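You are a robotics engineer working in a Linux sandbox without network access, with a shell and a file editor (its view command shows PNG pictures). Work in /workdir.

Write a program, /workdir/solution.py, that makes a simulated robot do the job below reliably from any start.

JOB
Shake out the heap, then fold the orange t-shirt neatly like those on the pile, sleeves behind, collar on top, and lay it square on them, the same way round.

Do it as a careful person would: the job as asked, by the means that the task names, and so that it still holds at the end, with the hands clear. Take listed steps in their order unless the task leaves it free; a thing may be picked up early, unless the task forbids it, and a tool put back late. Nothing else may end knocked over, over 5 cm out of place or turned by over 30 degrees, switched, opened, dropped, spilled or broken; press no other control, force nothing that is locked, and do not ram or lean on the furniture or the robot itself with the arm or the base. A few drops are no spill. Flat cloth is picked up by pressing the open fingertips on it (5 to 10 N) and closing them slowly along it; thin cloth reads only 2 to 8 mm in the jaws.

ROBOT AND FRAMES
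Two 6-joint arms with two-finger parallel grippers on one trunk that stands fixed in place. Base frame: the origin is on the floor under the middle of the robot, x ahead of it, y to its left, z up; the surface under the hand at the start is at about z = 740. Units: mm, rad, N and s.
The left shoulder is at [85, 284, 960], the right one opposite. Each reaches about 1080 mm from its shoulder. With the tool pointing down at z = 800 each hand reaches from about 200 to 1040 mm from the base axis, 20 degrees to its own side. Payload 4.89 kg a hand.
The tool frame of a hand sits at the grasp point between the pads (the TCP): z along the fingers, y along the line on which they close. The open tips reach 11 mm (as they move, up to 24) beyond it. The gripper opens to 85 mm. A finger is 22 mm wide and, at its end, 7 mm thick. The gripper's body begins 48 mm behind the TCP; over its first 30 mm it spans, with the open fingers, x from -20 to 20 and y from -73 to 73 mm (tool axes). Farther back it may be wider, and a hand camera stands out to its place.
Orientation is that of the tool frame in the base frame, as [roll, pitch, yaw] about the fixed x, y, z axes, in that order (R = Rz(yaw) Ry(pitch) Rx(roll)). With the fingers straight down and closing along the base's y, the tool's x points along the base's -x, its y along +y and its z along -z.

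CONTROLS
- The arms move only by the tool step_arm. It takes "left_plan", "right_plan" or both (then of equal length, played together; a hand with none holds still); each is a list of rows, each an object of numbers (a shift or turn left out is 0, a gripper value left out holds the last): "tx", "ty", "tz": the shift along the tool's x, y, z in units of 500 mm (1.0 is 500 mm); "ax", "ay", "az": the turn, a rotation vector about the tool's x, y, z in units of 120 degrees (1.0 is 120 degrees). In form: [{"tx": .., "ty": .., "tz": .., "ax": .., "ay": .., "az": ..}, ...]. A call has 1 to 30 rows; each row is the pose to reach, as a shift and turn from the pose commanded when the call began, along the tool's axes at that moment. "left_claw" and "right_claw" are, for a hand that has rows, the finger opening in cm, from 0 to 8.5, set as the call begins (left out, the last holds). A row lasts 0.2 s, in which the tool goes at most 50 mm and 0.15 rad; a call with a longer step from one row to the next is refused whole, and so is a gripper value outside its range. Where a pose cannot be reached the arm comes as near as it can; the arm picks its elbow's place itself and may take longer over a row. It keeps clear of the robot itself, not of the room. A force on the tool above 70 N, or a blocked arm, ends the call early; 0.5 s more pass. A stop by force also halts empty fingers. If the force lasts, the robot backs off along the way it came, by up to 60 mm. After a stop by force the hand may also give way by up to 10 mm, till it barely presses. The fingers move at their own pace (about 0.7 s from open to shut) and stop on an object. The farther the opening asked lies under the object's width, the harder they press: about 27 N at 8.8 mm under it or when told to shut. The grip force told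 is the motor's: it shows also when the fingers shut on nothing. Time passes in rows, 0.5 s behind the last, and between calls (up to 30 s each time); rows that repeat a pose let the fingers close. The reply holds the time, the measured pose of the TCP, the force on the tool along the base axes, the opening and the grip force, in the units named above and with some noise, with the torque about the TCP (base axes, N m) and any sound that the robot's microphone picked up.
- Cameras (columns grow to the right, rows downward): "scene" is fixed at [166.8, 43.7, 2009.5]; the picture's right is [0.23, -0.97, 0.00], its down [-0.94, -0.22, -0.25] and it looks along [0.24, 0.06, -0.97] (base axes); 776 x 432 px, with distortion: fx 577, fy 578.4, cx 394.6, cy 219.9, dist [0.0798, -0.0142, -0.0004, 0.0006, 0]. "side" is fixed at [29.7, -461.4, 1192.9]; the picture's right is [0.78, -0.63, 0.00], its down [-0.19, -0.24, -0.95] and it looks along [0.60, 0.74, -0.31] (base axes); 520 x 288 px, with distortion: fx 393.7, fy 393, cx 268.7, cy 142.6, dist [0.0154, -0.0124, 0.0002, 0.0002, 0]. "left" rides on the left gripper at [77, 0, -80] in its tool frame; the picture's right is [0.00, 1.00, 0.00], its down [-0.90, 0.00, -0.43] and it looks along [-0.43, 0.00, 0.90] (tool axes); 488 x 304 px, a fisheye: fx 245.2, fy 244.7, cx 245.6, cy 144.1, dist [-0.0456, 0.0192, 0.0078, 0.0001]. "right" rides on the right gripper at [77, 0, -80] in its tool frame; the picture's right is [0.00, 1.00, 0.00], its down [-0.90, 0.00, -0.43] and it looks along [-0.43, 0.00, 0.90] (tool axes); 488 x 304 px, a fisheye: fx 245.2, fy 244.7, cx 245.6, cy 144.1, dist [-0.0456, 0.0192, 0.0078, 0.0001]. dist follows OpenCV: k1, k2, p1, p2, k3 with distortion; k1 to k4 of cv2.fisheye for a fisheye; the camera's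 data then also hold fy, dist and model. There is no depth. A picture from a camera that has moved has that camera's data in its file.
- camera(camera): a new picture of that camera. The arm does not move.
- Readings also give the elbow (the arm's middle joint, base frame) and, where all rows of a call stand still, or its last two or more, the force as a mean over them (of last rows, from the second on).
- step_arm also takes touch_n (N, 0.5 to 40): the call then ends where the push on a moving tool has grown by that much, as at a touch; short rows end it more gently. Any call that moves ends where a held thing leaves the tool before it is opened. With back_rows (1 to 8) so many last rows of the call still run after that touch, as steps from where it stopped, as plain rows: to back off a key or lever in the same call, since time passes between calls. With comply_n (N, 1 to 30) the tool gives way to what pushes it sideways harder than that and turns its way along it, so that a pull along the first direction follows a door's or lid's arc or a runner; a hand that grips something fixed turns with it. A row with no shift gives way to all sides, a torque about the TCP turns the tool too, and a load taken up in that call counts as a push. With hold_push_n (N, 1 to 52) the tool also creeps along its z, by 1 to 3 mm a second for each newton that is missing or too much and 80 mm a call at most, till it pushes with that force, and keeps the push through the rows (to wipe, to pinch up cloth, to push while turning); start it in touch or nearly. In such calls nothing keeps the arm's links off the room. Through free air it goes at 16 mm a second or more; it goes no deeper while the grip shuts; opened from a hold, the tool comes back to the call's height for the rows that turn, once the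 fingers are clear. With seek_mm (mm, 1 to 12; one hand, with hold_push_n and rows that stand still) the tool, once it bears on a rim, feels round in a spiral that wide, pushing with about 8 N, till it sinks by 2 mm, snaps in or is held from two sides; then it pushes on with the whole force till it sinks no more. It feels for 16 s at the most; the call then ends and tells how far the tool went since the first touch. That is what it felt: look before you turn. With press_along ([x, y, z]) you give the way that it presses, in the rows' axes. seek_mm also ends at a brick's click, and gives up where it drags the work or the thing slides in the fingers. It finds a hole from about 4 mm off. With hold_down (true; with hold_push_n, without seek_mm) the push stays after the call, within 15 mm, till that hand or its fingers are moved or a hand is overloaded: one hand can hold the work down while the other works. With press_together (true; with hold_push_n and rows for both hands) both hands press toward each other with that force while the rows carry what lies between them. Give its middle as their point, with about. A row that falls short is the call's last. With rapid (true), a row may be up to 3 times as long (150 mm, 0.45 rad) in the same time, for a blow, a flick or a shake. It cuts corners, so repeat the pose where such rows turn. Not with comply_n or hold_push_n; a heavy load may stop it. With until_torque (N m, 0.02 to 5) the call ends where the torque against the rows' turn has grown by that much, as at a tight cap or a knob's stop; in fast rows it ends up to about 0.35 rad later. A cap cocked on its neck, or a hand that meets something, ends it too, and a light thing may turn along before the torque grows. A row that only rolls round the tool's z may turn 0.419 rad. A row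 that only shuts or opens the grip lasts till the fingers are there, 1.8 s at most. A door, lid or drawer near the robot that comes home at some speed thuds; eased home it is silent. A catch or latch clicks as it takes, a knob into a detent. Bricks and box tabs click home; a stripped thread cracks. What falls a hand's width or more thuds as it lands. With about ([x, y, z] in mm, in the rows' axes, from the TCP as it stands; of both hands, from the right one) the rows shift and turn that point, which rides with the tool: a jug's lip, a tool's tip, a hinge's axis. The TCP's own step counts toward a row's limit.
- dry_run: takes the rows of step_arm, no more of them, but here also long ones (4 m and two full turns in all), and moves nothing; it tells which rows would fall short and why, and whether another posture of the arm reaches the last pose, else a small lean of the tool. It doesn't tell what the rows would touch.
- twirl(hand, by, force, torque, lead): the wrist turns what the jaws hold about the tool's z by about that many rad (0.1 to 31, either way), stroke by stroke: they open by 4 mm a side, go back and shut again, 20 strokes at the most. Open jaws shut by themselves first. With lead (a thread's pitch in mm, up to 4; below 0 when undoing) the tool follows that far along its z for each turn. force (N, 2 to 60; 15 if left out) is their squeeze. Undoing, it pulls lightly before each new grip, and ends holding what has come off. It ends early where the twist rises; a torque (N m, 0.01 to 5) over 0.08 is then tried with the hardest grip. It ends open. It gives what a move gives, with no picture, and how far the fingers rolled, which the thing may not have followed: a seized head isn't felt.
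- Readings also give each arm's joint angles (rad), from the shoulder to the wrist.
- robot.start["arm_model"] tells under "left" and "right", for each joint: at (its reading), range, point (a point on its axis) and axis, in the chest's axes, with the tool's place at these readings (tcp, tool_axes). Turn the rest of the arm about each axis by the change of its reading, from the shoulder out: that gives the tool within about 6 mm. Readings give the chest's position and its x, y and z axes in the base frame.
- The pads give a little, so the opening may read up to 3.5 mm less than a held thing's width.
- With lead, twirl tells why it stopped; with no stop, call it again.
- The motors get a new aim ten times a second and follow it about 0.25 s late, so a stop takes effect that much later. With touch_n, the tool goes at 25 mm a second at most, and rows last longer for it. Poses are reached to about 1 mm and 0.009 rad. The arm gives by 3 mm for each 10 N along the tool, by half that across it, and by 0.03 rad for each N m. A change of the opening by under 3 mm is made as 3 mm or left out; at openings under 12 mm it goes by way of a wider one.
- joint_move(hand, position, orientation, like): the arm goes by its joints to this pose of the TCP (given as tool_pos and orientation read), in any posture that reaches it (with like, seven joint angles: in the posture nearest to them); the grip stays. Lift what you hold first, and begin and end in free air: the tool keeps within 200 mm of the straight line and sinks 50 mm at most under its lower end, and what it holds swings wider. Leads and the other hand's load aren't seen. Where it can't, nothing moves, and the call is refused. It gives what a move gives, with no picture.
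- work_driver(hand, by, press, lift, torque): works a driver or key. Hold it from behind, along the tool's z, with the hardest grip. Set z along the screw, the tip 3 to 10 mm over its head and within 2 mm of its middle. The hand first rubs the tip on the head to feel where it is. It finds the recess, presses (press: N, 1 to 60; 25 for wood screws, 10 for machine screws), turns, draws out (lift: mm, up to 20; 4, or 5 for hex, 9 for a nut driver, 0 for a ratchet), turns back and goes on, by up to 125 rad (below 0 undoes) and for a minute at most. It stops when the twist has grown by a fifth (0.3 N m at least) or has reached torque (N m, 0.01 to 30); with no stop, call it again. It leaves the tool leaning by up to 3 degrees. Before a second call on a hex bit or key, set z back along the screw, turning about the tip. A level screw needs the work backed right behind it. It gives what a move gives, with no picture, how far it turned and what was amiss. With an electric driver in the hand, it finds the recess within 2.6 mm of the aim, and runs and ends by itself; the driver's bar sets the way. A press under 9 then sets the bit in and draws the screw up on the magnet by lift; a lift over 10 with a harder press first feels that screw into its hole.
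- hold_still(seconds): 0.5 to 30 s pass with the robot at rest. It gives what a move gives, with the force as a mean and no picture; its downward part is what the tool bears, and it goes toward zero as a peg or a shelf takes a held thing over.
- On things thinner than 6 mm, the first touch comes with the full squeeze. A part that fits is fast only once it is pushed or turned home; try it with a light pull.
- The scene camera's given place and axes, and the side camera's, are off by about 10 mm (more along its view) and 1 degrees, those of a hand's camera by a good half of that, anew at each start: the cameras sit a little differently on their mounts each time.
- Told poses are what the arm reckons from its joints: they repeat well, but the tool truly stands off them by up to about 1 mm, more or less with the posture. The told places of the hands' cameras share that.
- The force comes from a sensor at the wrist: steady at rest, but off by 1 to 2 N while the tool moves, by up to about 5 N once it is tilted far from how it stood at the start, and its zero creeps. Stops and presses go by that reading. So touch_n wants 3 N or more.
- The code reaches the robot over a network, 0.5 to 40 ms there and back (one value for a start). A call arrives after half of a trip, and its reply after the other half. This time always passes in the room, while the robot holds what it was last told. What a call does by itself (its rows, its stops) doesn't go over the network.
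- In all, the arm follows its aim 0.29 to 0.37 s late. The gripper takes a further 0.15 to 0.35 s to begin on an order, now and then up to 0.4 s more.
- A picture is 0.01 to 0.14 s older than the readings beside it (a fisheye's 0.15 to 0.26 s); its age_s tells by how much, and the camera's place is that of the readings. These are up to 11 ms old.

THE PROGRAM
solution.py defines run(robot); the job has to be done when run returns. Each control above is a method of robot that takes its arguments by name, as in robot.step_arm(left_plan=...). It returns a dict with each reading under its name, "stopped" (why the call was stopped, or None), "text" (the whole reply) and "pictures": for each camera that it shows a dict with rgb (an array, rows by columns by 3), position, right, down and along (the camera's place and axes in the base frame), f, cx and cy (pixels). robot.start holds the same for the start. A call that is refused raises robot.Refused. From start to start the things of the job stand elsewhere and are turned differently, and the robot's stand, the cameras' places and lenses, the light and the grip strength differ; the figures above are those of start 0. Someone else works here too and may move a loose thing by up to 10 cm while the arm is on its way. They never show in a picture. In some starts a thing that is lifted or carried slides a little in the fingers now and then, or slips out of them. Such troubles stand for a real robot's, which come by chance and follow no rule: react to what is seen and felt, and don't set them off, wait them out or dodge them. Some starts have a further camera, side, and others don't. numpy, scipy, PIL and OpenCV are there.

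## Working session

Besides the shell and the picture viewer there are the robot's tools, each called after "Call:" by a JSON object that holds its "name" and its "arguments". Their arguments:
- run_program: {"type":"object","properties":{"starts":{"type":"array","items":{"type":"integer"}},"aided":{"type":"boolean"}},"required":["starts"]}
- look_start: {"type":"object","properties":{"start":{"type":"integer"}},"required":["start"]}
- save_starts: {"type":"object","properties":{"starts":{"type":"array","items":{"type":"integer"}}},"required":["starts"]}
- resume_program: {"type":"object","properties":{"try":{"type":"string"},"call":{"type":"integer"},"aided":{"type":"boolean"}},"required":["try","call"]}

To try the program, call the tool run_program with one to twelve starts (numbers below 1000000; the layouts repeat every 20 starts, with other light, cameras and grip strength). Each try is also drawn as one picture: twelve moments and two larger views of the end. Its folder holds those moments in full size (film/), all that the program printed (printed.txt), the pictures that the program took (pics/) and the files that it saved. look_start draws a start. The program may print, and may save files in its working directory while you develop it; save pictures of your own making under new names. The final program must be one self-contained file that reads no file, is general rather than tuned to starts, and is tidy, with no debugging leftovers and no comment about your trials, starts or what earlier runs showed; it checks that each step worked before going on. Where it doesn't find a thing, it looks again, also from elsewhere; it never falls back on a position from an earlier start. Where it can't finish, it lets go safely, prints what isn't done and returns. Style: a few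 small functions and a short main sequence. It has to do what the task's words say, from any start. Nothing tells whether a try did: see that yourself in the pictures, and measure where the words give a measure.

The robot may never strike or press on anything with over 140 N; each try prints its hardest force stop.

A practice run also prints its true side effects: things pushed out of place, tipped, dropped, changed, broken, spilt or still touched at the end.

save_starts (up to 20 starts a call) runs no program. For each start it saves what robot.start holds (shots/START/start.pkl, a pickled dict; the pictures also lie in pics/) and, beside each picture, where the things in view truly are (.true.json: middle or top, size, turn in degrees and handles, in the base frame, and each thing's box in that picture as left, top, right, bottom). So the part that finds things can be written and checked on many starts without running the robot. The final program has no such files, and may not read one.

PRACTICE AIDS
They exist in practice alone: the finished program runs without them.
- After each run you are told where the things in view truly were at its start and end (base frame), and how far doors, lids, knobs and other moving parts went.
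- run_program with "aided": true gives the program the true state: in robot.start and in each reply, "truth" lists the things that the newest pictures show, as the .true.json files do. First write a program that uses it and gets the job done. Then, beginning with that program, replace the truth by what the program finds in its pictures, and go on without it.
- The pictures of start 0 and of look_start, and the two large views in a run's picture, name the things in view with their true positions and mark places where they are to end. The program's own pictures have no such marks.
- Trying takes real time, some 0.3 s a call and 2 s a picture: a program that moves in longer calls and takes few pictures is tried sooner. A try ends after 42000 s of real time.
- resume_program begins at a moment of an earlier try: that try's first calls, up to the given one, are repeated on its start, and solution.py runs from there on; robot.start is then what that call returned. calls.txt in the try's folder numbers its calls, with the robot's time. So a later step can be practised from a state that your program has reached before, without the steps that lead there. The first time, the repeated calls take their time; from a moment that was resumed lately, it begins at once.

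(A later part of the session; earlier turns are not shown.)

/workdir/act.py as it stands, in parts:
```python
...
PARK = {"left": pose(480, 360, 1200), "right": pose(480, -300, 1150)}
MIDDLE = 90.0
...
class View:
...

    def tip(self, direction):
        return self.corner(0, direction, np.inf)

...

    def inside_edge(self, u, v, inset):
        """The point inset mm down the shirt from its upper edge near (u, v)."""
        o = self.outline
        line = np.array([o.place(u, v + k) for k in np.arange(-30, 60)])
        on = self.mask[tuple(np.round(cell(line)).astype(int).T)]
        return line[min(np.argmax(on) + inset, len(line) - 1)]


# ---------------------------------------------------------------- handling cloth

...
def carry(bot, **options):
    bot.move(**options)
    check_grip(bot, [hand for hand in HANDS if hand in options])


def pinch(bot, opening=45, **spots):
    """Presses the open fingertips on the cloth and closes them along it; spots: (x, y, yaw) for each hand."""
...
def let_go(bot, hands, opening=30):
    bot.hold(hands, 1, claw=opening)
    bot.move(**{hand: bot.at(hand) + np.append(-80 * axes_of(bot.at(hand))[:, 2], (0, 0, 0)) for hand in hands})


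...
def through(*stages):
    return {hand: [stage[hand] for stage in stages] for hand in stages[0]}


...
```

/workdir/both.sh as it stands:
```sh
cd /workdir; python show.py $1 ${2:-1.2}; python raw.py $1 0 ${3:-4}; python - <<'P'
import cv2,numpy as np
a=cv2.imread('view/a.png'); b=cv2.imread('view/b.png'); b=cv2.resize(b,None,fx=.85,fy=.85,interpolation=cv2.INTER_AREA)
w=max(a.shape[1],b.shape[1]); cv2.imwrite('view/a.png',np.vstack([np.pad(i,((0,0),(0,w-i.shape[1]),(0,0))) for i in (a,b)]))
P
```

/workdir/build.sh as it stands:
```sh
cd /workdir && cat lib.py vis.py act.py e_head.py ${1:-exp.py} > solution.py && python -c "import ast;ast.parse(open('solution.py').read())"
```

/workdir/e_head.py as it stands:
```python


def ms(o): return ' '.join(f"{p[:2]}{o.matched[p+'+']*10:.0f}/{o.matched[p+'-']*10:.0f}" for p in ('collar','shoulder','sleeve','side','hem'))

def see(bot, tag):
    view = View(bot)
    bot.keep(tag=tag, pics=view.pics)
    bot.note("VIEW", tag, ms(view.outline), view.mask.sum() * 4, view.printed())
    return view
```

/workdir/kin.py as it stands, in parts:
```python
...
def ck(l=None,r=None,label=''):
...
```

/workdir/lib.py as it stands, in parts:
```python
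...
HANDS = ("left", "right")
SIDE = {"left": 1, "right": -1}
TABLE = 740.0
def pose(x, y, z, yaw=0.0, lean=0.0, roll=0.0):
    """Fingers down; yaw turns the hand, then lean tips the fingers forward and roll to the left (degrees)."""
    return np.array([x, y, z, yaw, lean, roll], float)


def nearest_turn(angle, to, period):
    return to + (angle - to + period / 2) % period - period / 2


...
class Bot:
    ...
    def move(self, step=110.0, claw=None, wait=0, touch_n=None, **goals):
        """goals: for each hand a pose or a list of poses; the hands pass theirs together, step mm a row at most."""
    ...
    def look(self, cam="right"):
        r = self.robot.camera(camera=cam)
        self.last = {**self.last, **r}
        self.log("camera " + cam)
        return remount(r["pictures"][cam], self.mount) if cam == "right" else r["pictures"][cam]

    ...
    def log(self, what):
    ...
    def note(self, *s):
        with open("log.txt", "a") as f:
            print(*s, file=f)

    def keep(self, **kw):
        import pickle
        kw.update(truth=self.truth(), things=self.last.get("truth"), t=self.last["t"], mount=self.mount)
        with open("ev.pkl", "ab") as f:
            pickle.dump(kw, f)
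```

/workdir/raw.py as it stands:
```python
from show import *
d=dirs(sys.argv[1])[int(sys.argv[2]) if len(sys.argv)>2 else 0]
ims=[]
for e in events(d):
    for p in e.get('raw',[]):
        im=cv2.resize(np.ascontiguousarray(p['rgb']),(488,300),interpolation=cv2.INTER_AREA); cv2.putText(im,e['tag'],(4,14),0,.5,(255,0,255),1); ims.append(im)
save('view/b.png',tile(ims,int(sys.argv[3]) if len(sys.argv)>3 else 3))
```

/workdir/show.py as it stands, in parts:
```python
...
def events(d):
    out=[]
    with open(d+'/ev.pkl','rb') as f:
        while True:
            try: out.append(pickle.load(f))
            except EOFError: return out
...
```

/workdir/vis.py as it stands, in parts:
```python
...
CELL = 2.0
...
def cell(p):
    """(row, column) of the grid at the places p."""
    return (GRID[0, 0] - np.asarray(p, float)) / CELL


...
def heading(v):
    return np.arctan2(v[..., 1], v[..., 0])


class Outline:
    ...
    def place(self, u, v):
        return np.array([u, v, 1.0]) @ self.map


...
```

View /workdir/view/a.png

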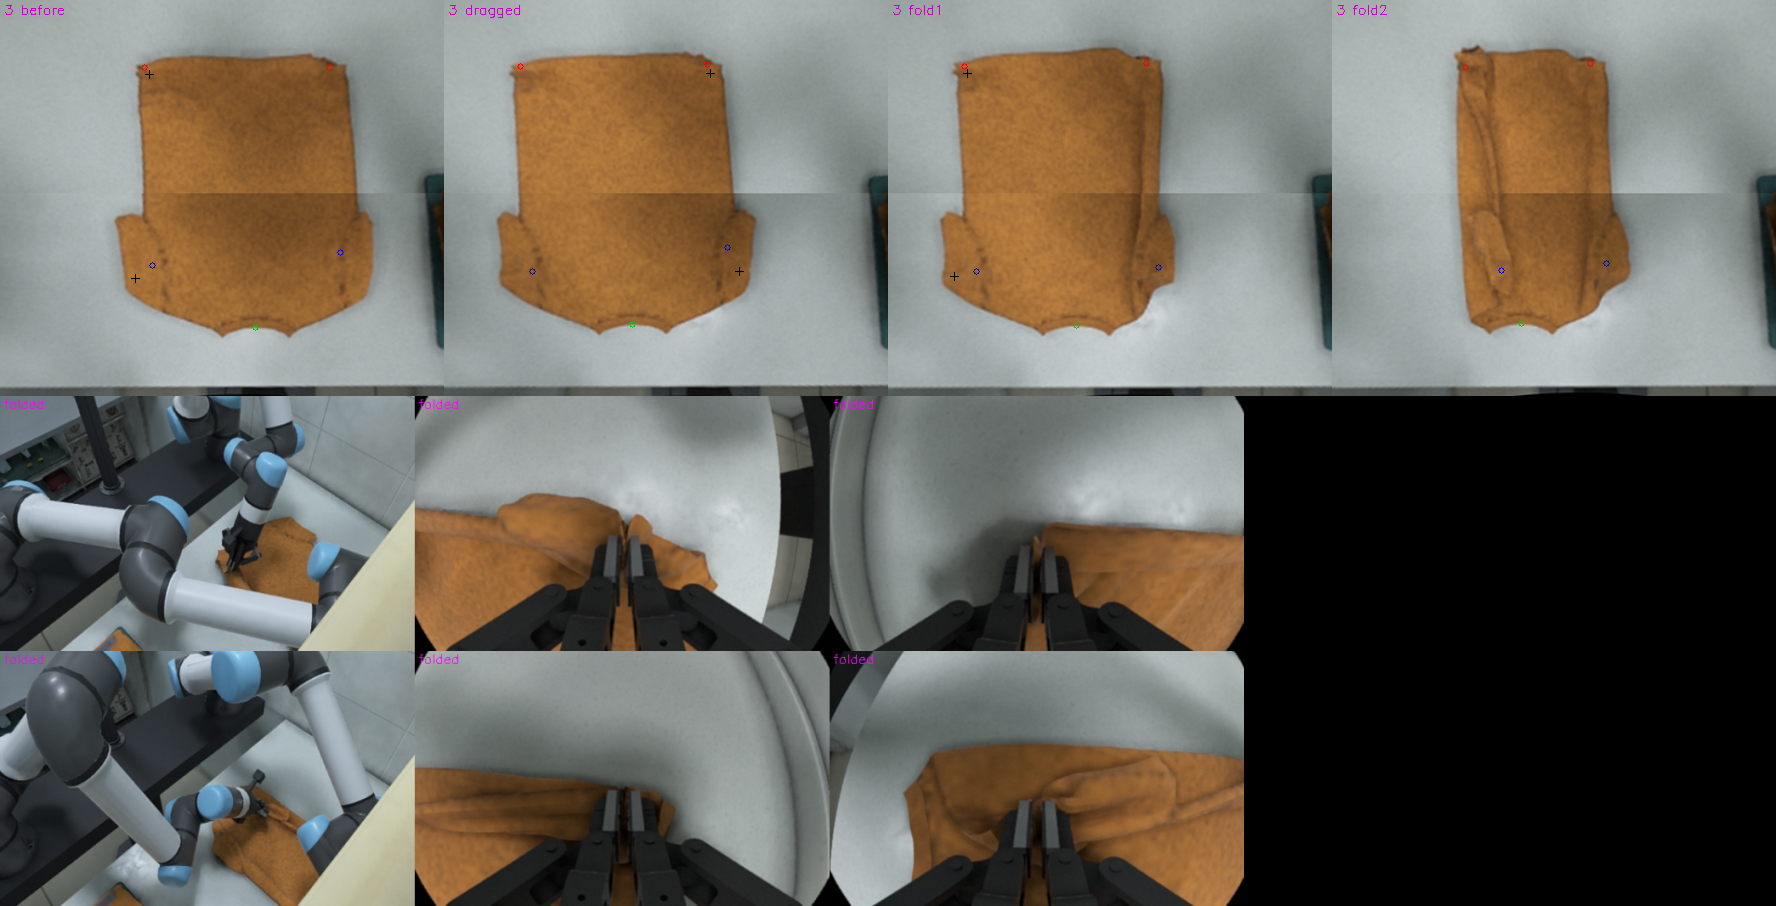

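```bash
cd /workdir && grep -vE "^   |camera" runs/010_start3/log.txt | sed -n '/VIEW dragged/,$p' | cut -c1-200 | sed 's/F\[[^]]*\]//g' | head -32
```

```text
VIEW dragged co9/9 sh10/9 sl2/4 si9/9 he8/9 161884 0.0
[ 123.6s t=292.5] step 4 None {'rapid': True}  | l [480, 360, 1200, 0, 0, 0]  w85.2 | r [479, -300, 1151, 0, 0, 0]  w85.2
[ 125.5s t=295.0] step 9 None {'rapid': True}  | l [438, 0, 819, 93, 0, 1]  w85.2 | r [479, -300, 1152, 0, 0, 0]  w85.2
[ 127.8s t=297.8] step 6 30 {'rapid': True}  | l [438, -1, 820, 93, 0, 0]  w30.0 | r [771, 45, 819, 93, 0, 0]  w30.4
[ 134.0s t=299.1] step 3 None {'rapid': True}  | l [438, -2, 768, 93, 0, 0]  w30.0 | r [769, 47, 767, 93, 0, 0]  w30.4
[ 144.3s t=300.2] step 2 None {'hold_push_n': 6}  | l [438, -2, 768, 94, 0, 0]  w30.0 | r [770, 47, 766, 93, 0, 0]  w30.4
[ 185.9s t=303.5] step 1 0 {'hold_push_n': 6}  | l [438, -1, 769, 94, 1, 0]  w4.0 | r [769, 47, 767, 93, 0, 0]  w4.4
[ 205.1s t=305.0] step 8 None {'rapid': True}  | l [436, 80, 830, 93, 0, -25]  w4.0 | r [767, 83, 795, 94, 0, -21]  w4.0
[ 218.9s t=307.3] step 1 30 {}  | l [436, 80, 830, 93, 0, -25]  w30.0 | r [767, 83, 795, 94, 0, -21]  w30.4
[ 220.6s t=308.3] step 1 None {'rapid': True}  | l [436, 114, 902, 94, 0, -25]  w30.0 | r [765, 86, 805, 93, 1, -21]  w30.0
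[ 223.0s t=311.8] step 6 None {'rapid': True}  | l [436, 114, 902, 93, 0, -25]  w30.0 | r [482, -300, 1151, 0, 0, 0]  w30.0
[ 224.8s t=314.4] step 10 None {'rapid': True}  | l [480, 360, 1200, 0, 0, 0]  w30.0 | r [482, -300, 1151, 0, 0, 0]  w30.0
[ 226.3s t=316.1] step 5 85 {'rapid': True}  | l [481, 360, 1200, 0, 0, 0]  w85.2 | r [469, 90, 1129, 0, -12, 0]  w85.2
[ 227.7s t=317.5] step 3 85 {'rapid': True}  | l [481, 360, 1200, 0, 0, 0]  w85.2 | r [641, 90, 1101, 0, 0, 0]  w85.2
VIEW fold1 co10/9 sh4/10 sl0/4 si7/9 he7/9 152532 0.0
[ 229.7s t=319.3] step 4 None {'rapid': True}  | l [480, 359, 1200, 0, 0, 0]  w85.2 | r [479, -300, 1149, 0, 0, 0]  w85.2
[ 231.6s t=322.2] step 11 None {'rapid': True}  | l [480, 360, 1200, 0, 0, 0]  w85.2 | r [432, 376, 816, -87, 0, -1]  w85.2
[ 233.3s t=324.8] step 5 30 {'rapid': True}  | l [767, 357, 818, -86, 0, 0]  w30.4 | r [429, 381, 820, -86, 0, 0]  w30.0
[ 237.9s t=326.1] step 3 None {'rapid': True}  | l [768, 358, 767, -86, 0, 0]  w30.4 | r [430, 380, 767, -87, 0, 0]  w30.0
[ 248.6s t=327.2] step 2 None {'hold_push_n': 6}  | l [769, 358, 765, -87, 0, 0]  w30.8 | r [430, 380, 767, -87, 0, 0]  w30.0
[ 277.9s t=329.5] step 1 0 {'hold_push_n': 6}  | l [769, 357, 766, -87, 0, 0]  w4.8 | r [431, 380, 767, -87, 0, 0]  w4.8
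[ 305.9s t=331.8] step 8 None {'rapid': True}  | l [772, 240, 774, -86, 0, 45]  w4.8 | r [435, 200, 775, -86, 0, 45]  w4.8
[ 336.4s t=334.3] step 1 30 {}  | l [772, 239, 775, -86, 0, 45]  w29.6 | r [435, 200, 777, -86, 0, 45]  w30.0
[ 348.1s t=336.1] step 1 None {'rapid': True}  | l [772, 184, 829, -86, 0, 45]  w30.0 | r [435, 144, 828, -86, 0, 45]  w30.0
[ 349.7s t=338.9] step 6 None {'rapid': True}  | l [480, 359, 1200, 0, 0, 0]  w30.0 | r [434, 144, 828, -86, 0, 45]  w30.0
[ 351.2s t=341.4] step 9 None {'rapid': True}  | l [480, 359, 1200, 0, 0, 0]  w30.0 | r [480, -300, 1149, 0, 0, 0]  w30.0
[ 352.5s t=343.8] step 5 85 {'rapid': True}  | l [480, 359, 1200, 0, 0, 0]  w84.8 | r [471, 90, 1129, 0, -12, 0]  w85.2
[ 353.8s t=345.1] step 3 85 {'rapid': True}  | l [480, 360, 1200, 0, 0, 0]  w84.8 | r [641, 89, 1100, 0, 0, 0]  w85.2
VIEW fold2 co0/4 sh0/8 sl0/7 si0/4 he1/5 113532 0.0
```

```bash
cd /workdir
python - <<'E'
from show import *
print(repr(np.round(events('runs/010_start3')[0]['mount'],5).tolist()))
E
cat > e_pin.py <<'E'

def edge(view, u, v, du, dv):
    o = view.outline
    way = o.way(du, dv)
    line = o.place(u, v) + np.arange(-40, 40)[:, None] * way
    on = ndimage.map_coordinates(view.mask.astype(float), cell(line).T, order=1) > 0.5
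    return line[np.flatnonzero(on)[-1]], way


def run(robot):
    bot = Bot(robot)
    bot.mount = np.array(MOUNT)
    view = see(bot, "before")
    spots, ways = {}, {}
    for side in (1, -1):
        p, way = edge(view, side * 176, 340, side, 0)
        hand = "left" if way[1] > 0 else "right"
        inset, perp = VAR[hand]
        spots[hand] = (*(p - inset * way), nearest_turn(np.degrees(heading(way)) + (90 if perp else 0), 0 if perp else -90 * SIDE[hand], 180))
        ways[hand] = way
    try:
        pinch(bot, OPEN, **spots)
    except Lost:
        bot.note("LOST")
    bot.keep(tag="pinched", raw=[bot.look(c) for c in ("left", "right")])
    bot.move(step=35, **{h: [pose(*(np.array([x, y]) - ways[h] * d), TABLE + 27 + z, yaw) for d, z in ((15, 35), (50, 55))] for h, (x, y, yaw) in spots.items()})
    bot.keep(tag="up", raw=[bot.look(c) for c in ("left", "right", "side")])
    for h, (x, y, yaw) in spots.items():
        o = "left" if h == "right" else "right"
        if h == "left":
            bot.move(step=35, right=pose(*(np.array(spots[o][:2]) - ways[o] * 20), TABLE + 60, spots[o][2], 0, 35))
        bot.move(step=35, **{h: [pose(*(np.array([x, y]) - ways[h] * d), TABLE + 27 + z, yaw, 0, SIDE[h] * r) for d, z, r in ((100, 35, 15), (135, 6, 20))]})
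        let_go(bot, [h], 20)
        bot.move(**{h: PARK[h]})
    see(bot, "after")
    raw = []
    for y in (180, -10):
        bot.move(wait=1, claw=85, right=pose(640, y, 860, 0, 0))
        raw.append(bot.look())
    bot.keep(tag="near", raw=raw)

MOUNT = [-0.03, 0.5, 8.92, -0.001, 0, -0.006]
VAR = {"left": (2, True), "right": (4, False)}
OPEN = 28
E
sh build.sh e_pin.py
```

```text
[-0.29643, 1.01171, 6.65107, -0.00101, 0.00158, -0.0071]
```

Call:
{"name": "resume_program", "arguments": {"try": "009_start3", "call": 162, "aided": true}}

```text
start 3: the program ran to its end; ended at 280 s after 32 calls; force stops 0; side effects: none; picture: runs/011_start3/film.png
truly, at the start (base frame, mm): orange t-shirt middle [491.0, 87.0, 772.0], its own corners (two of the hem, then the upper outer ends) [[428.0, 97.0, 741.0], [502.0, 84.0, 741.0], [573.0, -1.0, 741.0], [440.0, 20.0, 741.0]], the middle of its top edge [538.0, -22.0, 743.0], 18% lying open; folded orange t-shirt middle [456.0, -334.0, 800.0], turned -85.0 degrees; folded orange t-shirt middle [462.0, -336.0, 779.0], turned -84.0 degrees; folded orange t-shirt middle [468.0, -332.0, 758.0], turned -87.0 degrees; shirt board middle [461.0, -337.0, 744.0], turned -86.0 degrees
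truly, at the end (base frame, mm): orange t-shirt middle [568.0, 89.0, 747.0], its own corners (two of the hem, then the upper outer ends) [[785.0, 253.0, 742.0], [730.0, -45.0, 744.0], [501.0, -46.0, 741.0], [449.0, 237.0, 741.0]], the middle of its top edge [355.0, 60.0, 742.0], 77% lying open; folded orange t-shirt middle [456.0, -334.0, 800.0], turned -85.0 degrees; folded orange t-shirt middle [468.0, -332.0, 758.0], turned -87.0 degrees; folded orange t-shirt middle [462.0, -336.0, 779.0], turned -84.0 degrees; shirt board middle [461.0, -337.0, 744.0], turned -86.0 degrees
```

```bash
cd /workdir; cat > lg.sh <<'E'
grep -vE "^   |camera" /workdir/runs/$1*/log.txt -h | sed -n "/$2/,\$p" | sed 's/F\[[^]]*\]//g; s/{.rapid.: True}//; s/, / /g' | cut -c1-190 | head -${3:-30}
E
sh both.sh 011 1.5 4; sh lg.sh 011 "step 2 None {.hold" 12
```

```text
[  18.4s t=250.4] step 2 None {'hold_push_n': 6}  | l [662 250 766 1 0 0]  w28.4 | r [666 -90 766 91 0 0]  w28.4
[  75.9s t=256.1] step 1 0 {'hold_push_n': 6}  | l [662 250 766 1 0 0]  w0.0 | r [667 -90 766 91 0 0]  w3.2
LOST
[  89.2s t=257.6] step 4 None   | l [661 200 818 1 0 0]  w0.0 | r [665 -40 819 91 0 0]  w2.8
[ 101.0s t=259.1] step 4 None   | l [661 200 818 1 0 0]  w0.0 | r [665 33 783 91 0 -18]  w2.8
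[ 109.9s t=260.4] step 1 20 {}  | l [661 200 818 1 0 0]  w0.0 | r [665 33 783 91 0 -18]  w20.0
[ 115.9s t=261.3] step 1 None   | l [661 200 818 1 0 0]  w0.0 | r [665 33 783 91 0 -18]  w20.0
[ 124.3s t=263.9] step 5 None   | l [661 200 818 1 0 0]  w0.0 | r [482 -300 1151 0 0 0]  w20.0
[ 126.6s t=267.4] step 14 None   | l [661 200 818 1 0 0]  w0.0 | r [665 -70 800 91 0 35]  w20.0
[ 128.8s t=268.9] step 4 None   | l [663 115 774 1 0 20]  w0.0 | r [665 -70 800 91 0 35]  w20.0
[ 134.3s t=270.4] step 1 20 {}  | l [663 115 774 1 0 20]  w20.0 | r [665 -70 800 91 0 35]  w20.0
[ 137.5s t=271.3] step 1 None   | l [663 88 848 1 0 20]  w20.0 | r [665 -70 800 91 0 35]  w20.0
```

View /workdir/view/a.png

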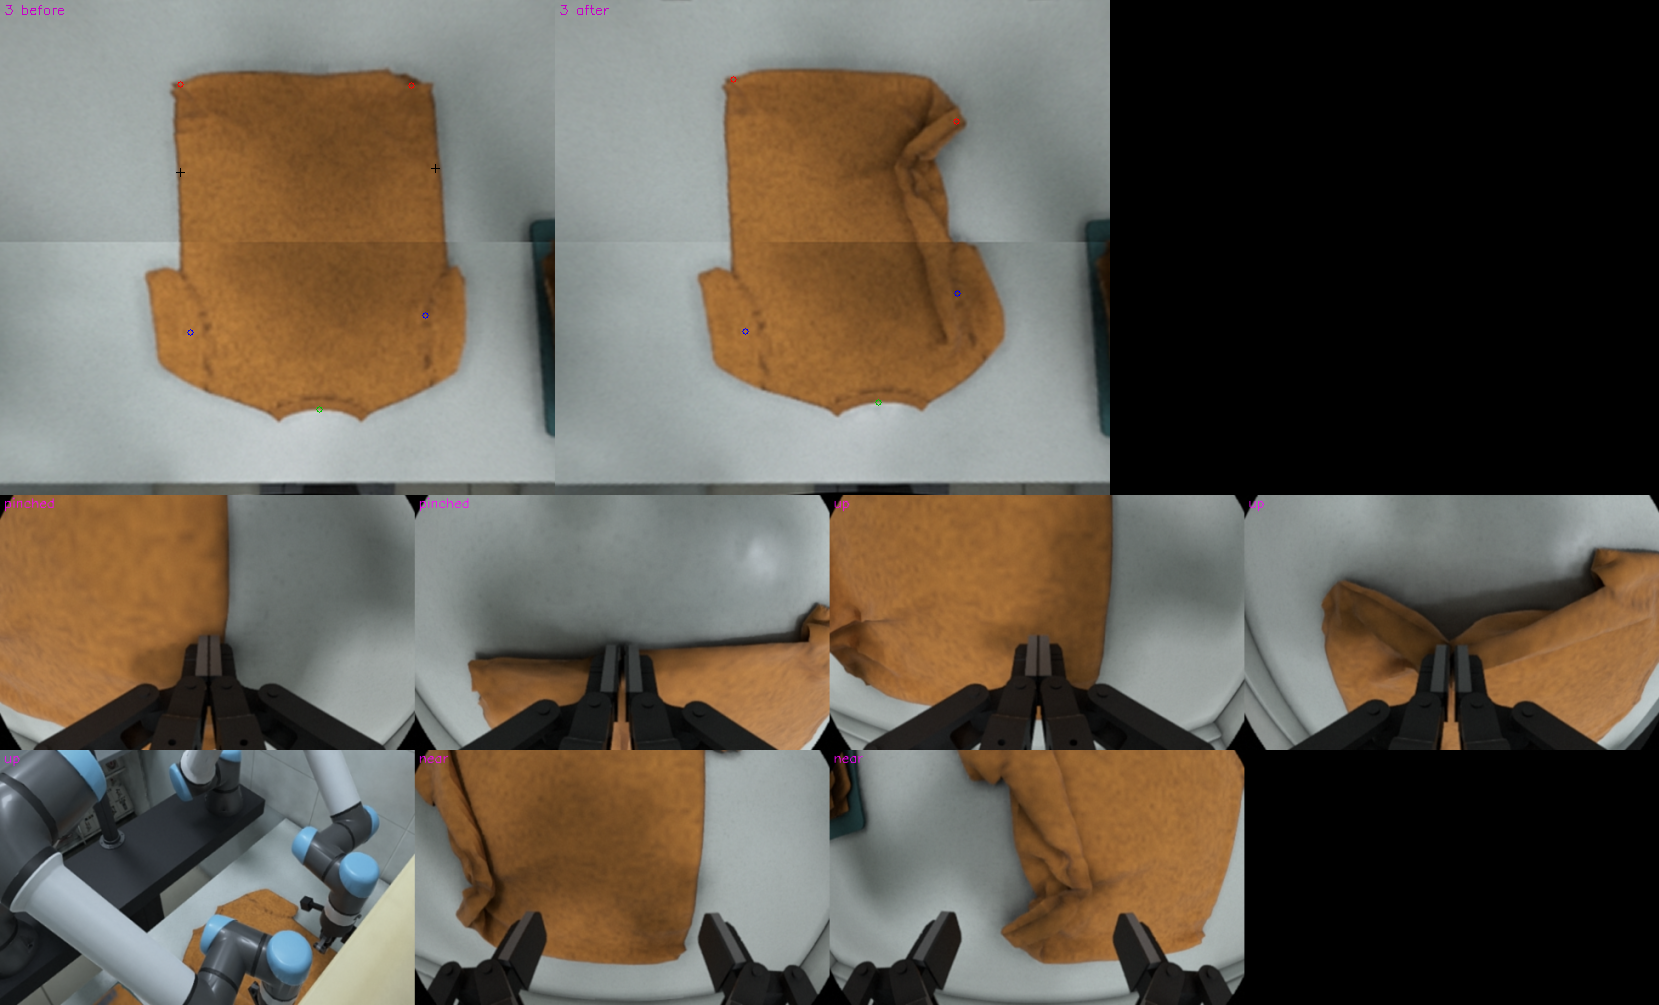

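```bash
cd /workdir
python - <<'E'
from kin import *
ck((661,200,818,1),(665,33,783,91,0,-18),'blocked case')
for yaw in (-90,90):
  print('yaw',yaw)
  for l,r in [((735,260,767,yaw),(400,352,767,yaw)),((735,260,770,yaw,0,-20),(400,352,770,yaw,0,-15)),((735,-80,767,yaw),(400,-175,767,yaw)),
   ((735,200,950,yaw,10,0),(400,250,950,yaw)),((735,60,1100,yaw,20,-10),(400,60,1100,yaw)),((735,60,1050,yaw,20,-30),(400,80,1080,yaw,0,-20)),((735,-80,950,yaw,10,-15),(400,-150,950,yaw)),
   ((735,-60,1250,yaw,35,-35),(400,-60,1300,yaw)),((735,-60,1340,yaw,50,-35),(400,-60,1300,yaw)),((735,-230,1250,yaw,35,-45),(400,-230,1300,yaw)),((720,-230,1250,yaw,45,-45),(385,-230,1300,yaw,0,-20))]: ck(l,r)
E
```

```text
blocked case l[661, 200, 818, 1, 0, 0] el1.71 r[665, 33, 783, 91, 0, -18] el1.10 mutual(2, 'w3', 'w3')
yaw -90
 l[735, 260, 767, -90, 0, 0] el1.55 r[400, 352, 767, -90, 0, 0] el0.91 mutual(69, 'fore', 'w3')
 l[735, 260, 770, -90, 0, -20] el1.61 side(44, 'w1') r[400, 352, 770, -90, 0, -15] el0.45 mutual(56, 'upper', 'w2')
 l[735, -80, 767, -90, 0, 0] el0.93 r[400, -175, 767, -90, 0, 0] el2.39 mutual(189, 'w2', 'w2')
 l[735, 200, 950, -90, 10, 0] el1.51 r[400, 250, 950, -90, 0, 0] el1.18 mutual(42, 'fore', 'w3')
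 l[735, 60, 1100, -90, 20, -10] el1.28 r[400, 60, 1100, -90, 0, 0] el1.47 mutual(79, 'w2', 'w3')
 l[735, 60, 1050, -90, 20, -30] el1.53 r[400, 80, 1080, -90, 0, -20] el1.19 mutual(72, 'elbow', 'w2')
 l[735, -80, 950, -90, 10, -15] el1.13 r[400, -150, 950, -90, 0, 0] el2.15 mutual(176, 'w2', 'w3')
 l[735, -60, 1250, -90, 35, -35] el1.17 r[400, -60, 1300, -90, 0, 0] el1.12 mutual(89, 'w2', 'cam')
 l[735, -60, 1340, -90, 50, -35] el1.08 shelf(3, 'grip') r[400, -60, 1300, -90, 0, 0] el1.12 mutual(41, 'w2', 'cam')
 l[735, -230, 1250, -90, 35, -45] el0.79 r[400, -230, 1300, -90, 0, 0] el1.34 mutual(128, 'w2', 'cam')
 l[720, -230, 1250, -90, 45, -45] el0.91 r[385, -230, 1300, -90, 0, -20] el1.28 mutual(86, 'w2', 'cam')
yaw 90
 l[735, 260, 767, 90, 0, 0] el1.55 r[400, 352, 767, 90, 0, 0] el0.91 mutual(69, 'fore', 'w3')
 l[735, 260, 770, 90, 0, -20] el1.61 side(44, 'w1') r[400, 352, 770, 90, 0, -15] el0.45 mutual(56, 'upper', 'w2')
 l[735, -80, 767, 90, 0, 0] el0.93 r[400, -175, 767, 90, 0, 0] el2.39 mutual(189, 'w2', 'w2')
 l[735, 200, 950, 90, 10, 0] el1.51 r[400, 250, 950, 90, 0, 0] el1.18 mutual(42, 'fore', 'w3')
 l[735, 60, 1100, 90, 20, -10] el1.28 r[400, 60, 1100, 90, 0, 0] el1.47 mutual(79, 'w2', 'w3')
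 l[735, 60, 1050, 90, 20, -30] el1.53 r[400, 80, 1080, 90, 0, -20] el1.19 mutual(72, 'elbow', 'w2')
 l[735, -80, 950, 90, 10, -15] el1.13 r[400, -150, 950, 90, 0, 0] el2.15 mutual(176, 'w2', 'w3')
 l[735, -60, 1250, 90, 35, -35] el1.17 r[400, -60, 1300, 90, 0, 0] el1.12 mutual(100, 'w2', 'grip')
 l[735, -60, 1340, 90, 50, -35] el1.08 shelf(3, 'grip') r[400, -60, 1300, 90, 0, 0] el1.12 mutual(61, 'w2', 'grip')
 l[735, -230, 1250, 90, 35, -45] el0.79 r[400, -230, 1300, 90, 0, 0] el1.34 mutual(134, 'w2', 'grip')
 l[720, -230, 1250, 90, 45, -45] el0.91 r[385, -230, 1300, 90, 0, -20] el1.28 mutual(86, 'w2', 'grip')
```

```bash
cd /workdir && python - <<'E'
s=open('act.py').read()
s=s.replace('''    def tip(self, direction):''','''    def grip(self, near, direction, closing, inset=6, within=60):
        """The place near there, and farthest in that direction, at which both fingertips come down on the cloth."""
        depth = (ndimage.distance_transform_edt(self.mask) - 0.5) * CELL
        under = [ndimage.map_coordinates(depth, cell(self.points + s * 17 * closing).T, order=1) for s in (1, -1)]
        points = self.points[np.minimum(*under) >= inset]
        gap = np.linalg.norm(points - near, axis=1)
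        points = points[gap < gap.min() + within]
        reach = points @ direction
        return points[reach > reach.max() - 1.5].mean(0)

    def tip(self, direction):''')
open('act.py','w').write(s)
E
cat > e_fold.py <<'E'

def flank(view, s):
    """Left hand at the hem, right hand at the sleeve, on the robot's left (s = 1) or right."""
    o = view.outline
    side = s if o.way(1, 0)[1] > 0 else -s
    down = o.way(0, 1)
    yaw = np.degrees(heading(down)) - 90 * s
    return side, {"left": (*view.grip(o.place(side * 176, 472), o.way(side, 1), down), yaw),
                  "right": (*view.grip(o.place(side * 273, 116), o.way(side, -0.3), down), yaw)}


def lay_by_flank(bot, view, s):
    side, spots = flank(view, s)
    o = view.outline
    pinch(bot, 28, **spots)
    yaw = -90 * s
    gap = np.subtract(spots["left"][:2], spots["right"][:2])
    along, out = gap @ o.way(0, 1) - 6, -gap @ o.way(side, 0)
    bot.note("gap", along, out)
    x = 735 - along
    carry(bot, left=[pose(*spots["left"][:2], 850, yaw), pose(735, 40, 1090, yaw, 20, -20), pose(735, -230, 1290 - out / 2, yaw, 35, -45)],
          right=[pose(*spots["right"][:2], 850, yaw), pose(x, 40, 1100 + out / 3, yaw), pose(x - out / 10, -230, 1290, yaw)], wait=4)
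    bot.keep(tag="hang", raw=[bot.look(c) for c in ("side",)])
    y = MIDDLE + 170
    carry(bot, step=60, left=[pose(735, -40, 1080 - out * .7, yaw, 20, -30), pose(735, y - 50, TABLE + 45, yaw, 0, -20), pose(735, y, TABLE + 27, yaw, 0, -20)],
          right=[pose(x, -40 + out / 2, 1080 - out * .3, yaw, 0, -15), pose(x, y - 50 + out, TABLE + 55, yaw, 0, -15), pose(x, y + out, TABLE + 27, yaw, 0, -12)])
    let_go(bot, HANDS, 20)


def fold_side(bot, view, s, half=104):
    o = view.outline
    side, spots = flank(view, s)
    pinch(bot, 28, **spots)
    out = o.way(side, 0)
    paths = {}
    for hand, (x, y, yaw) in spots.items():
        p = np.array([x, y])
        reach = (p - o.place(side * half, 240)) @ out
        paths[hand] = [pose(*(p - out * reach * f), TABLE + 27 + h, yaw, 0, s * r) for f, h, r in
                       ((0.4, 0.5 * reach, 15), (1.0, 0.8 * reach, 35), (1.6, 0.45 * reach + 6, 50), (1.95, 8, 55))]
    carry(bot, step=35, **paths)
    bot.keep(tag="folded", raw=[bot.look(c) for c in ("side", "left", "right")])
    let_go(bot, HANDS, 20)


def run(robot):
    bot = Bot(robot)
    bot.mount = np.array([-0.29643, 1.01171, 6.65107, -0.00101, 0.00158, -0.0071])
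    view = see(bot, "before")
    for s in (1, -1, -1):
        lay_by_flank(bot, view, s)
        view = see(bot, "flank")
E
sh build.sh e_fold.py
```

```text
(no output)
```

Call:
{"name": "resume_program", "arguments": {"try": "009_start3", "call": 162, "aided": true}}

```text
start 3: the program ran to its end; ended at 338 s after 55 calls; force stops 0; side effects: none; picture: runs/012_start3/film.png
truly, at the start (base frame, mm): orange t-shirt middle [491.0, 87.0, 772.0], its own corners (two of the hem, then the upper outer ends) [[428.0, 97.0, 741.0], [502.0, 84.0, 741.0], [573.0, -1.0, 741.0], [440.0, 20.0, 741.0]], the middle of its top edge [538.0, -22.0, 743.0], 18% lying open; folded orange t-shirt middle [456.0, -334.0, 800.0], turned -85.0 degrees; folded orange t-shirt middle [462.0, -336.0, 779.0], turned -84.0 degrees; folded orange t-shirt middle [468.0, -332.0, 758.0], turned -87.0 degrees; shirt board middle [461.0, -337.0, 744.0], turned -86.0 degrees
truly, at the end (base frame, mm): orange t-shirt middle [536.0, 116.0, 746.0], its own corners (two of the hem, then the upper outer ends) [[752.0, 244.0, 747.0], [788.0, -10.0, 742.0], [449.0, -147.0, 741.0], [428.0, 317.0, 773.0]], the middle of its top edge [336.0, 97.0, 742.0], 87% lying open
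```

```bash
cd /workdir; sh both.sh 012 1.2 4; sh lg.sh 012 "step 1 0" 70 | grep -E "VIEW|gap|step 1 0|step 1 20|step [12][0-9] None"
```

```text
[  60.1s t=255.8] step 1 0 {'hold_push_n': 6}  | l [757 251 766 -87 0 0]  w3.2 | r [430 274 768 -87 0 0]  w3.6
gap 318.4925692263655 27.393275758943926
[ 108.8s t=259.9] step 12 None   | l [736 -232 1270 -90 35 -44]  w3.2 | r [413 -233 1284 -90 0 0]  w3.6
[ 162.3s t=263.2] step 13 None   | l [738 260 768 -90 0 -20]  w2.8 | r [416 287 768 -90 0 -12]  w3.6
[ 195.7s t=265.6] step 1 20 {}  | l [737 259 766 -90 0 -20]  w19.6 | r [417 288 767 -90 0 -12]  w19.6
VIEW flank co8/7 sh9/9 sl3/3 si9/9 he7/9 163376 0.0
[ 314.3s t=291.4] step 1 0 {'hold_push_n': 6}  | l [762 -60 766 92 0 0]  w4.0 | r [398 -123 768 93 0 0]  w4.8
gap 359.4455737050331 65.99010633732276
[ 343.2s t=294.3] step 11 None   | l [735 -231 1254 90 35 -45]  w3.6 | r [370 -228 1288 90 0 0]  w4.8
[ 376.1s t=297.8] step 14 None   | l [737 259 769 90 1 -21]  w3.6 | r [375 326 771 90 0 -12]  w4.8
[ 402.4s t=300.2] step 1 20 {}  | l [737 260 769 90 1 -21]  w19.6 | r [375 326 772 90 0 -12]  w19.6
VIEW flank co8/9 sh9/9 sl9/1 si8/0 he9/6 160524 8008.0
[ 457.9s t=320.6] step 1 0 {'hold_push_n': 6}  | l [736 -10 766 89 0 0]  w2.8 | r [419 -74 767 89 0 0]  w2.8
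gap 309.21763347310946 66.98285310532641
[ 492.1s t=323.5] step 11 None   | l [736 -230 1252 90 35 -45]  w2.4 | r [419 -230 1288 90 0 0]  w2.8
[ 575.4s t=327.0] step 14 None   | l [732 260 770 90 0 -20]  w2.4 | r [424 326 769 90 0 -12]  w2.8
[ 642.0s t=329.3] step 1 20 {}  | l [732 261 771 90 0 -20]  w20.4 | r [423 326 769 90 0 -12]  w19.6
VIEW flank co7/7 sh8/8 sl8/6 si8/5 he9/7 160348 0.0
```

View /workdir/view/a.png

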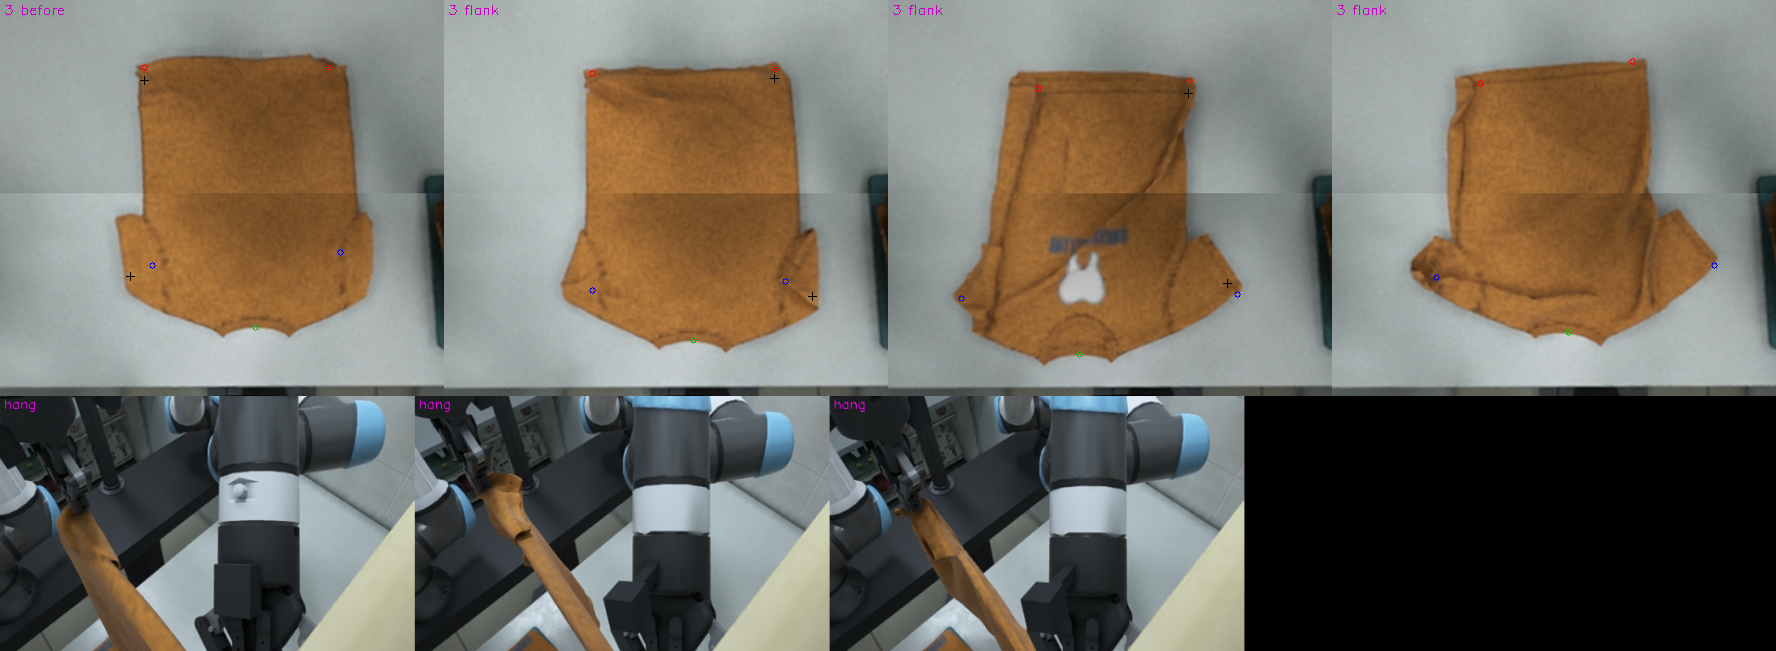

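```bash
cd /workdir
grep -n camera runs/009_start3/calls.txt | sed -n '16,26p' | cut -d' ' -f1 | tr '\n' ' '; python - <<'E'
from kin import *
for name,(xl,xr) in (('left far',(735,310)),('right far',(310,735))):
  print(name)
  for y,z,roll in ((194,767,0),(194,770,-25),(194,850,0),(20,960,0),(100,870,0),(-14,767,0),(-14,770,25),(160,960,0)):
    ck((xl,y,z,0,0,roll),(xr,y,z,0,0,roll))
E
```

```text
51:51 65:65 67:67 81:81 83:83 95:95 97:97 111:111 113:113 126:126 128:128 left far
 l[735, 194, 767, 0, 0, 0] el1.49 r[310, 194, 767, 0, 0, 0] el1.66 mutual(61, 'upper', 'w3')
 l[735, 194, 770, 0, 0, -25] el1.59 r[310, 194, 770, 0, 0, -25] el1.27 mutual(24, 'upper', 'w2')
 l[735, 194, 850, 0, 0, 0] el1.44 r[310, 194, 850, 0, 0, 0] el1.62 mutual(39, 'upper', 'w3')
 l[735, 20, 960, 0, 0, 0] el1.01 r[310, 20, 960, 0, 0, 0] el1.96 mutual(33, 'elbow', 'w3')
 l[735, 100, 870, 0, 0, 0] el1.29 r[310, 100, 870, 0, 0, 0] el1.87 mutual(59, 'elbow', 'w3')
 l[735, -14, 767, 0, 0, 0] el1.12 r[310, -14, 767, 0, 0, 0] el2.23 mutual(106, 'elbow', 'w3')
 l[735, -14, 770, 0, 0, 25] el0.78 r[310, -14, 770, 0, 0, 25] el2.47 mutual(126, 'elbow', 'w3')
 l[735, 160, 960, 0, 0, 0] el1.27 r[310, 160, 960, 0, 0, 0] el1.60 mutual(8, 'elbow', 'w3')
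right far
 l[310, 194, 767, 0, 0, 0] el2.62 r[735, 194, 767, 0, 0, 0] el0.36 mutual(120, 'w3', 'elbow')
 l[310, 194, 770, 0, 0, -25] el2.79 r[735, 194, 770, 0, 0, -25] el0.00 ERR48 LIM[3] mutual(147, 'grip', 'elbow')
 l[310, 194, 850, 0, 0, 0] el2.53 r[735, 194, 850, 0, 0, 0] el0.19 mutual(120, 'w3', 'elbow')
 l[310, 20, 960, 0, 0, 0] el2.04 r[735, 20, 960, 0, 0, 0] el0.90 mutual(47, 'w3', 'elbow')
 l[310, 100, 870, 0, 0, 0] el2.34 r[735, 100, 870, 0, 0, 0] el0.77 mutual(86, 'w3', 'elbow')
 l[310, -14, 767, 0, 0, 0] el2.16 r[735, -14, 767, 0, 0, 0] el1.19 mutual(107, 'w3', 'elbow')
 l[310, -14, 770, 0, 0, 25] el1.87 r[735, -14, 770, 0, 0, 25] el1.39 mutual(88, 'w3', 'upper')
 l[310, 160, 960, 0, 0, 0] el2.29 side(44, 'elbow') r[735, 160, 960, 0, 0, 0] el0.07 mutual(88, 'grip', 'elbow')
```

```bash
cd /workdir && sed -n '176,184p' runs/009_start3/calls.txt | tr '\n' ';'
cat > e_fold.py <<'E'

HALF = 104

def tuck(bot, view, s):
    """Front up, collar away: lifts the fold line on the robot's left (s = 1) or right and lays it down on the flank."""
    o = view.outline
    side = s if o.way(1, 0)[1] > 0 else -s
    up, out = o.way(0, -1), o.way(side, 0)
    out = np.array([-up[1], up[0]]) * s
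    far, near = HANDS[::s]
    yaw = np.degrees(heading(up))
    top = view.along_edge(o.place(side * HALF, 100), up, 14)
    hem = view.along_edge(o.place(side * HALF, 380), -up, 12)
    pinch(bot, 28, **{far: (*top, yaw), near: (*hem, yaw)})
    def stage(f, roll, extra=0):
        ease = 6 * f * f
        return {far: pose(*(top - out * (200 * f + extra) - up * ease), TABLE + 27 + 200 * f + extra / 2, yaw, 0, -s * roll),
                near: pose(*(hem - out * (130 * f + extra) + up * ease), TABLE + 27 + 130 * f + extra / 2, yaw, 0, -s * roll * .6)}
    carry(bot, step=50, wait=2, **through(stage(0.5, 0, -10), stage(1, 25)))
    bot.keep(tag="up", raw=[bot.look(c) for c in ("side", "scene")])
    carry(bot, step=35, **through(stage(0.45, 30)))
    bot.keep(tag="half", raw=[bot.look(c) for c in ("side",)])
    carry(bot, step=35, **through(stage(0, 30, 10)))
    bot.keep(tag="down", raw=[bot.look(c) for c in ("side",)])
    let_go(bot, HANDS, 24)


def run(robot):
    bot = Bot(robot)
    bot.mount = np.array([-0.29643, 1.01171, 6.65107, -0.00101, 0.00158, -0.0071])
    view = see(bot, "before")
    tuck(bot, view, 1)
    view = see(bot, "tuck1")
    tuck(bot, view, -1)
    view = see(bot, "tuck2")
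E
python - <<'E'
s=open('act.py').read()
a=s.index('    def inside_edge'); b=s.index('# ---------------------------------------------------------------- handling')
s=s[:a]+'''    def along_edge(self, start, way, inset):
        """The point inset mm short of where the cloth ends on the way from start."""
        line = start + np.arange(300)[:, None] * way
        on = ndimage.map_coordinates(self.mask.astype(float), cell(line).T, order=1) > 0.5
        return start + (np.argmin(on) - inset) * way


'''+s[b:]
open('act.py','w').write(s)
E
sh build.sh e_fold.py
```

```text
176 262.1 s step_arm;177 263.6 s step_arm;178 264.7 s step_arm;179 266.6 s step_arm;180 266.6 s camera;181 268.8 s step_arm;182 268.8 s camera;183 271.3 s step_arm;184 273.8 s step_arm;
```

Call:
{"name": "resume_program", "arguments": {"try": "009_start3", "call": 179, "aided": true}}

```text
start 3: the program crashed; ended at 315 s after 30 calls; force stops 0; side effects: club tee is still touched; picture: runs/013_start3/film.png
truly, at the start (base frame, mm): orange t-shirt middle [491.0, 87.0, 772.0], its own corners (two of the hem, then the upper outer ends) [[428.0, 97.0, 741.0], [502.0, 84.0, 741.0], [573.0, -1.0, 741.0], [440.0, 20.0, 741.0]], the middle of its top edge [538.0, -22.0, 743.0], 18% lying open; folded orange t-shirt middle [456.0, -334.0, 800.0], turned -85.0 degrees; folded orange t-shirt middle [462.0, -336.0, 779.0], turned -84.0 degrees; folded orange t-shirt middle [468.0, -332.0, 758.0], turned -87.0 degrees; shirt board middle [461.0, -337.0, 744.0], turned -86.0 degrees
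truly, at the end (base frame, mm): orange t-shirt middle [527.0, 29.0, 749.0], its own corners (two of the hem, then the upper outer ends) [[354.0, 184.0, 772.0], [360.0, -53.0, 746.0], [571.0, -148.0, 741.0], [662.0, 55.0, 741.0]], the middle of its top edge [736.0, 36.0, 742.0], 58% lying open; folded orange t-shirt middle [468.0, -332.0, 758.0], turned -87.0 degrees; folded orange t-shirt middle [456.0, -334.0, 800.0], turned -85.0 degrees; shirt board middle [461.0, -337.0, 744.0], turned -86.0 degrees; folded orange t-shirt middle [462.0, -336.0, 779.0], turned -84.0 degrees
Traceback (most recent call last):
  File "solution.py", line 548, in run
    tuck(bot, view, -1)
    ~~~~^^^^^^^^^^^^^^^
  File "solution.py", line 528, in tuck
    pinch(bot, 28, **{far: (*top, yaw), near: (*hem, yaw)})
    ~~~~~^^^^^^^^^^^^^^^^^^^^^^^^^^^^^^^^^^^^^^^^^^^^^^^^^^
  File "solution.py", line 379, in pinch
    check_grip(bot, spots)
    ~~~~~~~~~~^^^^^^^^^^^^
  File "solution.py", line 355, in check_grip
    raise Lost
<run_path>.Lost
```

```bash
cd /workdir; sh both.sh 013 1.5 4; sh lg.sh 013 "step 1 0" 70 | grep -vE "step [0-9]+ 85" | head -24
```

```text
[  83.3s t=286.2] step 1 0 {'hold_push_n': 6}  | l [706 163 766 -4 0 0]  w3.6 | r [300 190 768 -4 0 0]  w2.4
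[ 106.4s t=288.7] step 9 None   | l [686 -35 965 -4 0 -25]  w3.6 | r [299 59 895 -3 0 -15]  w2.0
[ 122.5s t=290.4] step 5 None   | l [698 74 858 -4 0 -30]  w3.6 | r [298 132 826 -4 0 -18]  w2.0
[ 138.4s t=292.1] step 4 None   | l [705 153 772 -4 0 -30]  w3.6 | r [300 179 772 -4 0 -18]  w2.0
[ 149.0s t=293.4] step 1 24 {}  | l [705 153 772 -4 0 -30]  w24.4 | r [300 179 772 -4 0 -18]  w24.0
[ 157.1s t=295.2] step 1 None   | l [705 193 841 -4 0 -30]  w24.4 | r [300 204 849 -4 0 -18]  w24.0
[ 158.3s t=296.9] step 5 None   | l [481 361 1200 0 0 0]  w24.4 | r [300 204 848 -4 0 -18]  w24.0
[ 160.3s t=299.9] step 7 None   | l [481 361 1200 0 0 0]  w24.4 | r [477 -300 1151 0 0 0]  w24.0
VIEW tuck1 co0/0 sh1/9 sl1/6 si1/0 he0/0 105448 6660.0
[ 165.4s t=305.3] step 2 None   | l [480 360 1200 0 0 0]  w85.2 | r [567 -1 1001 -37 0 0]  w85.2
[ 166.7s t=306.9] step 5 28   | l [398 223 820 -73 0 0]  w28.4 | r [496 -90 819 -73 0 0]  w28.0
[ 170.6s t=308.2] step 3 None   | l [398 223 767 -73 0 0]  w28.4 | r [495 -89 767 -73 0 0]  w28.0
[ 179.0s t=309.3] step 2 None {'hold_push_n': 6}  | l [398 223 764 -73 0 0]  w28.4 | r [495 -89 766 -73 0 0]  w28.0
[ 240.5s t=315.0] step 1 0 {'hold_push_n': 6}  | l [398 223 764 -73 0 0]  w0.0 | r [495 -89 766 -73 0 0]  w3.2
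```

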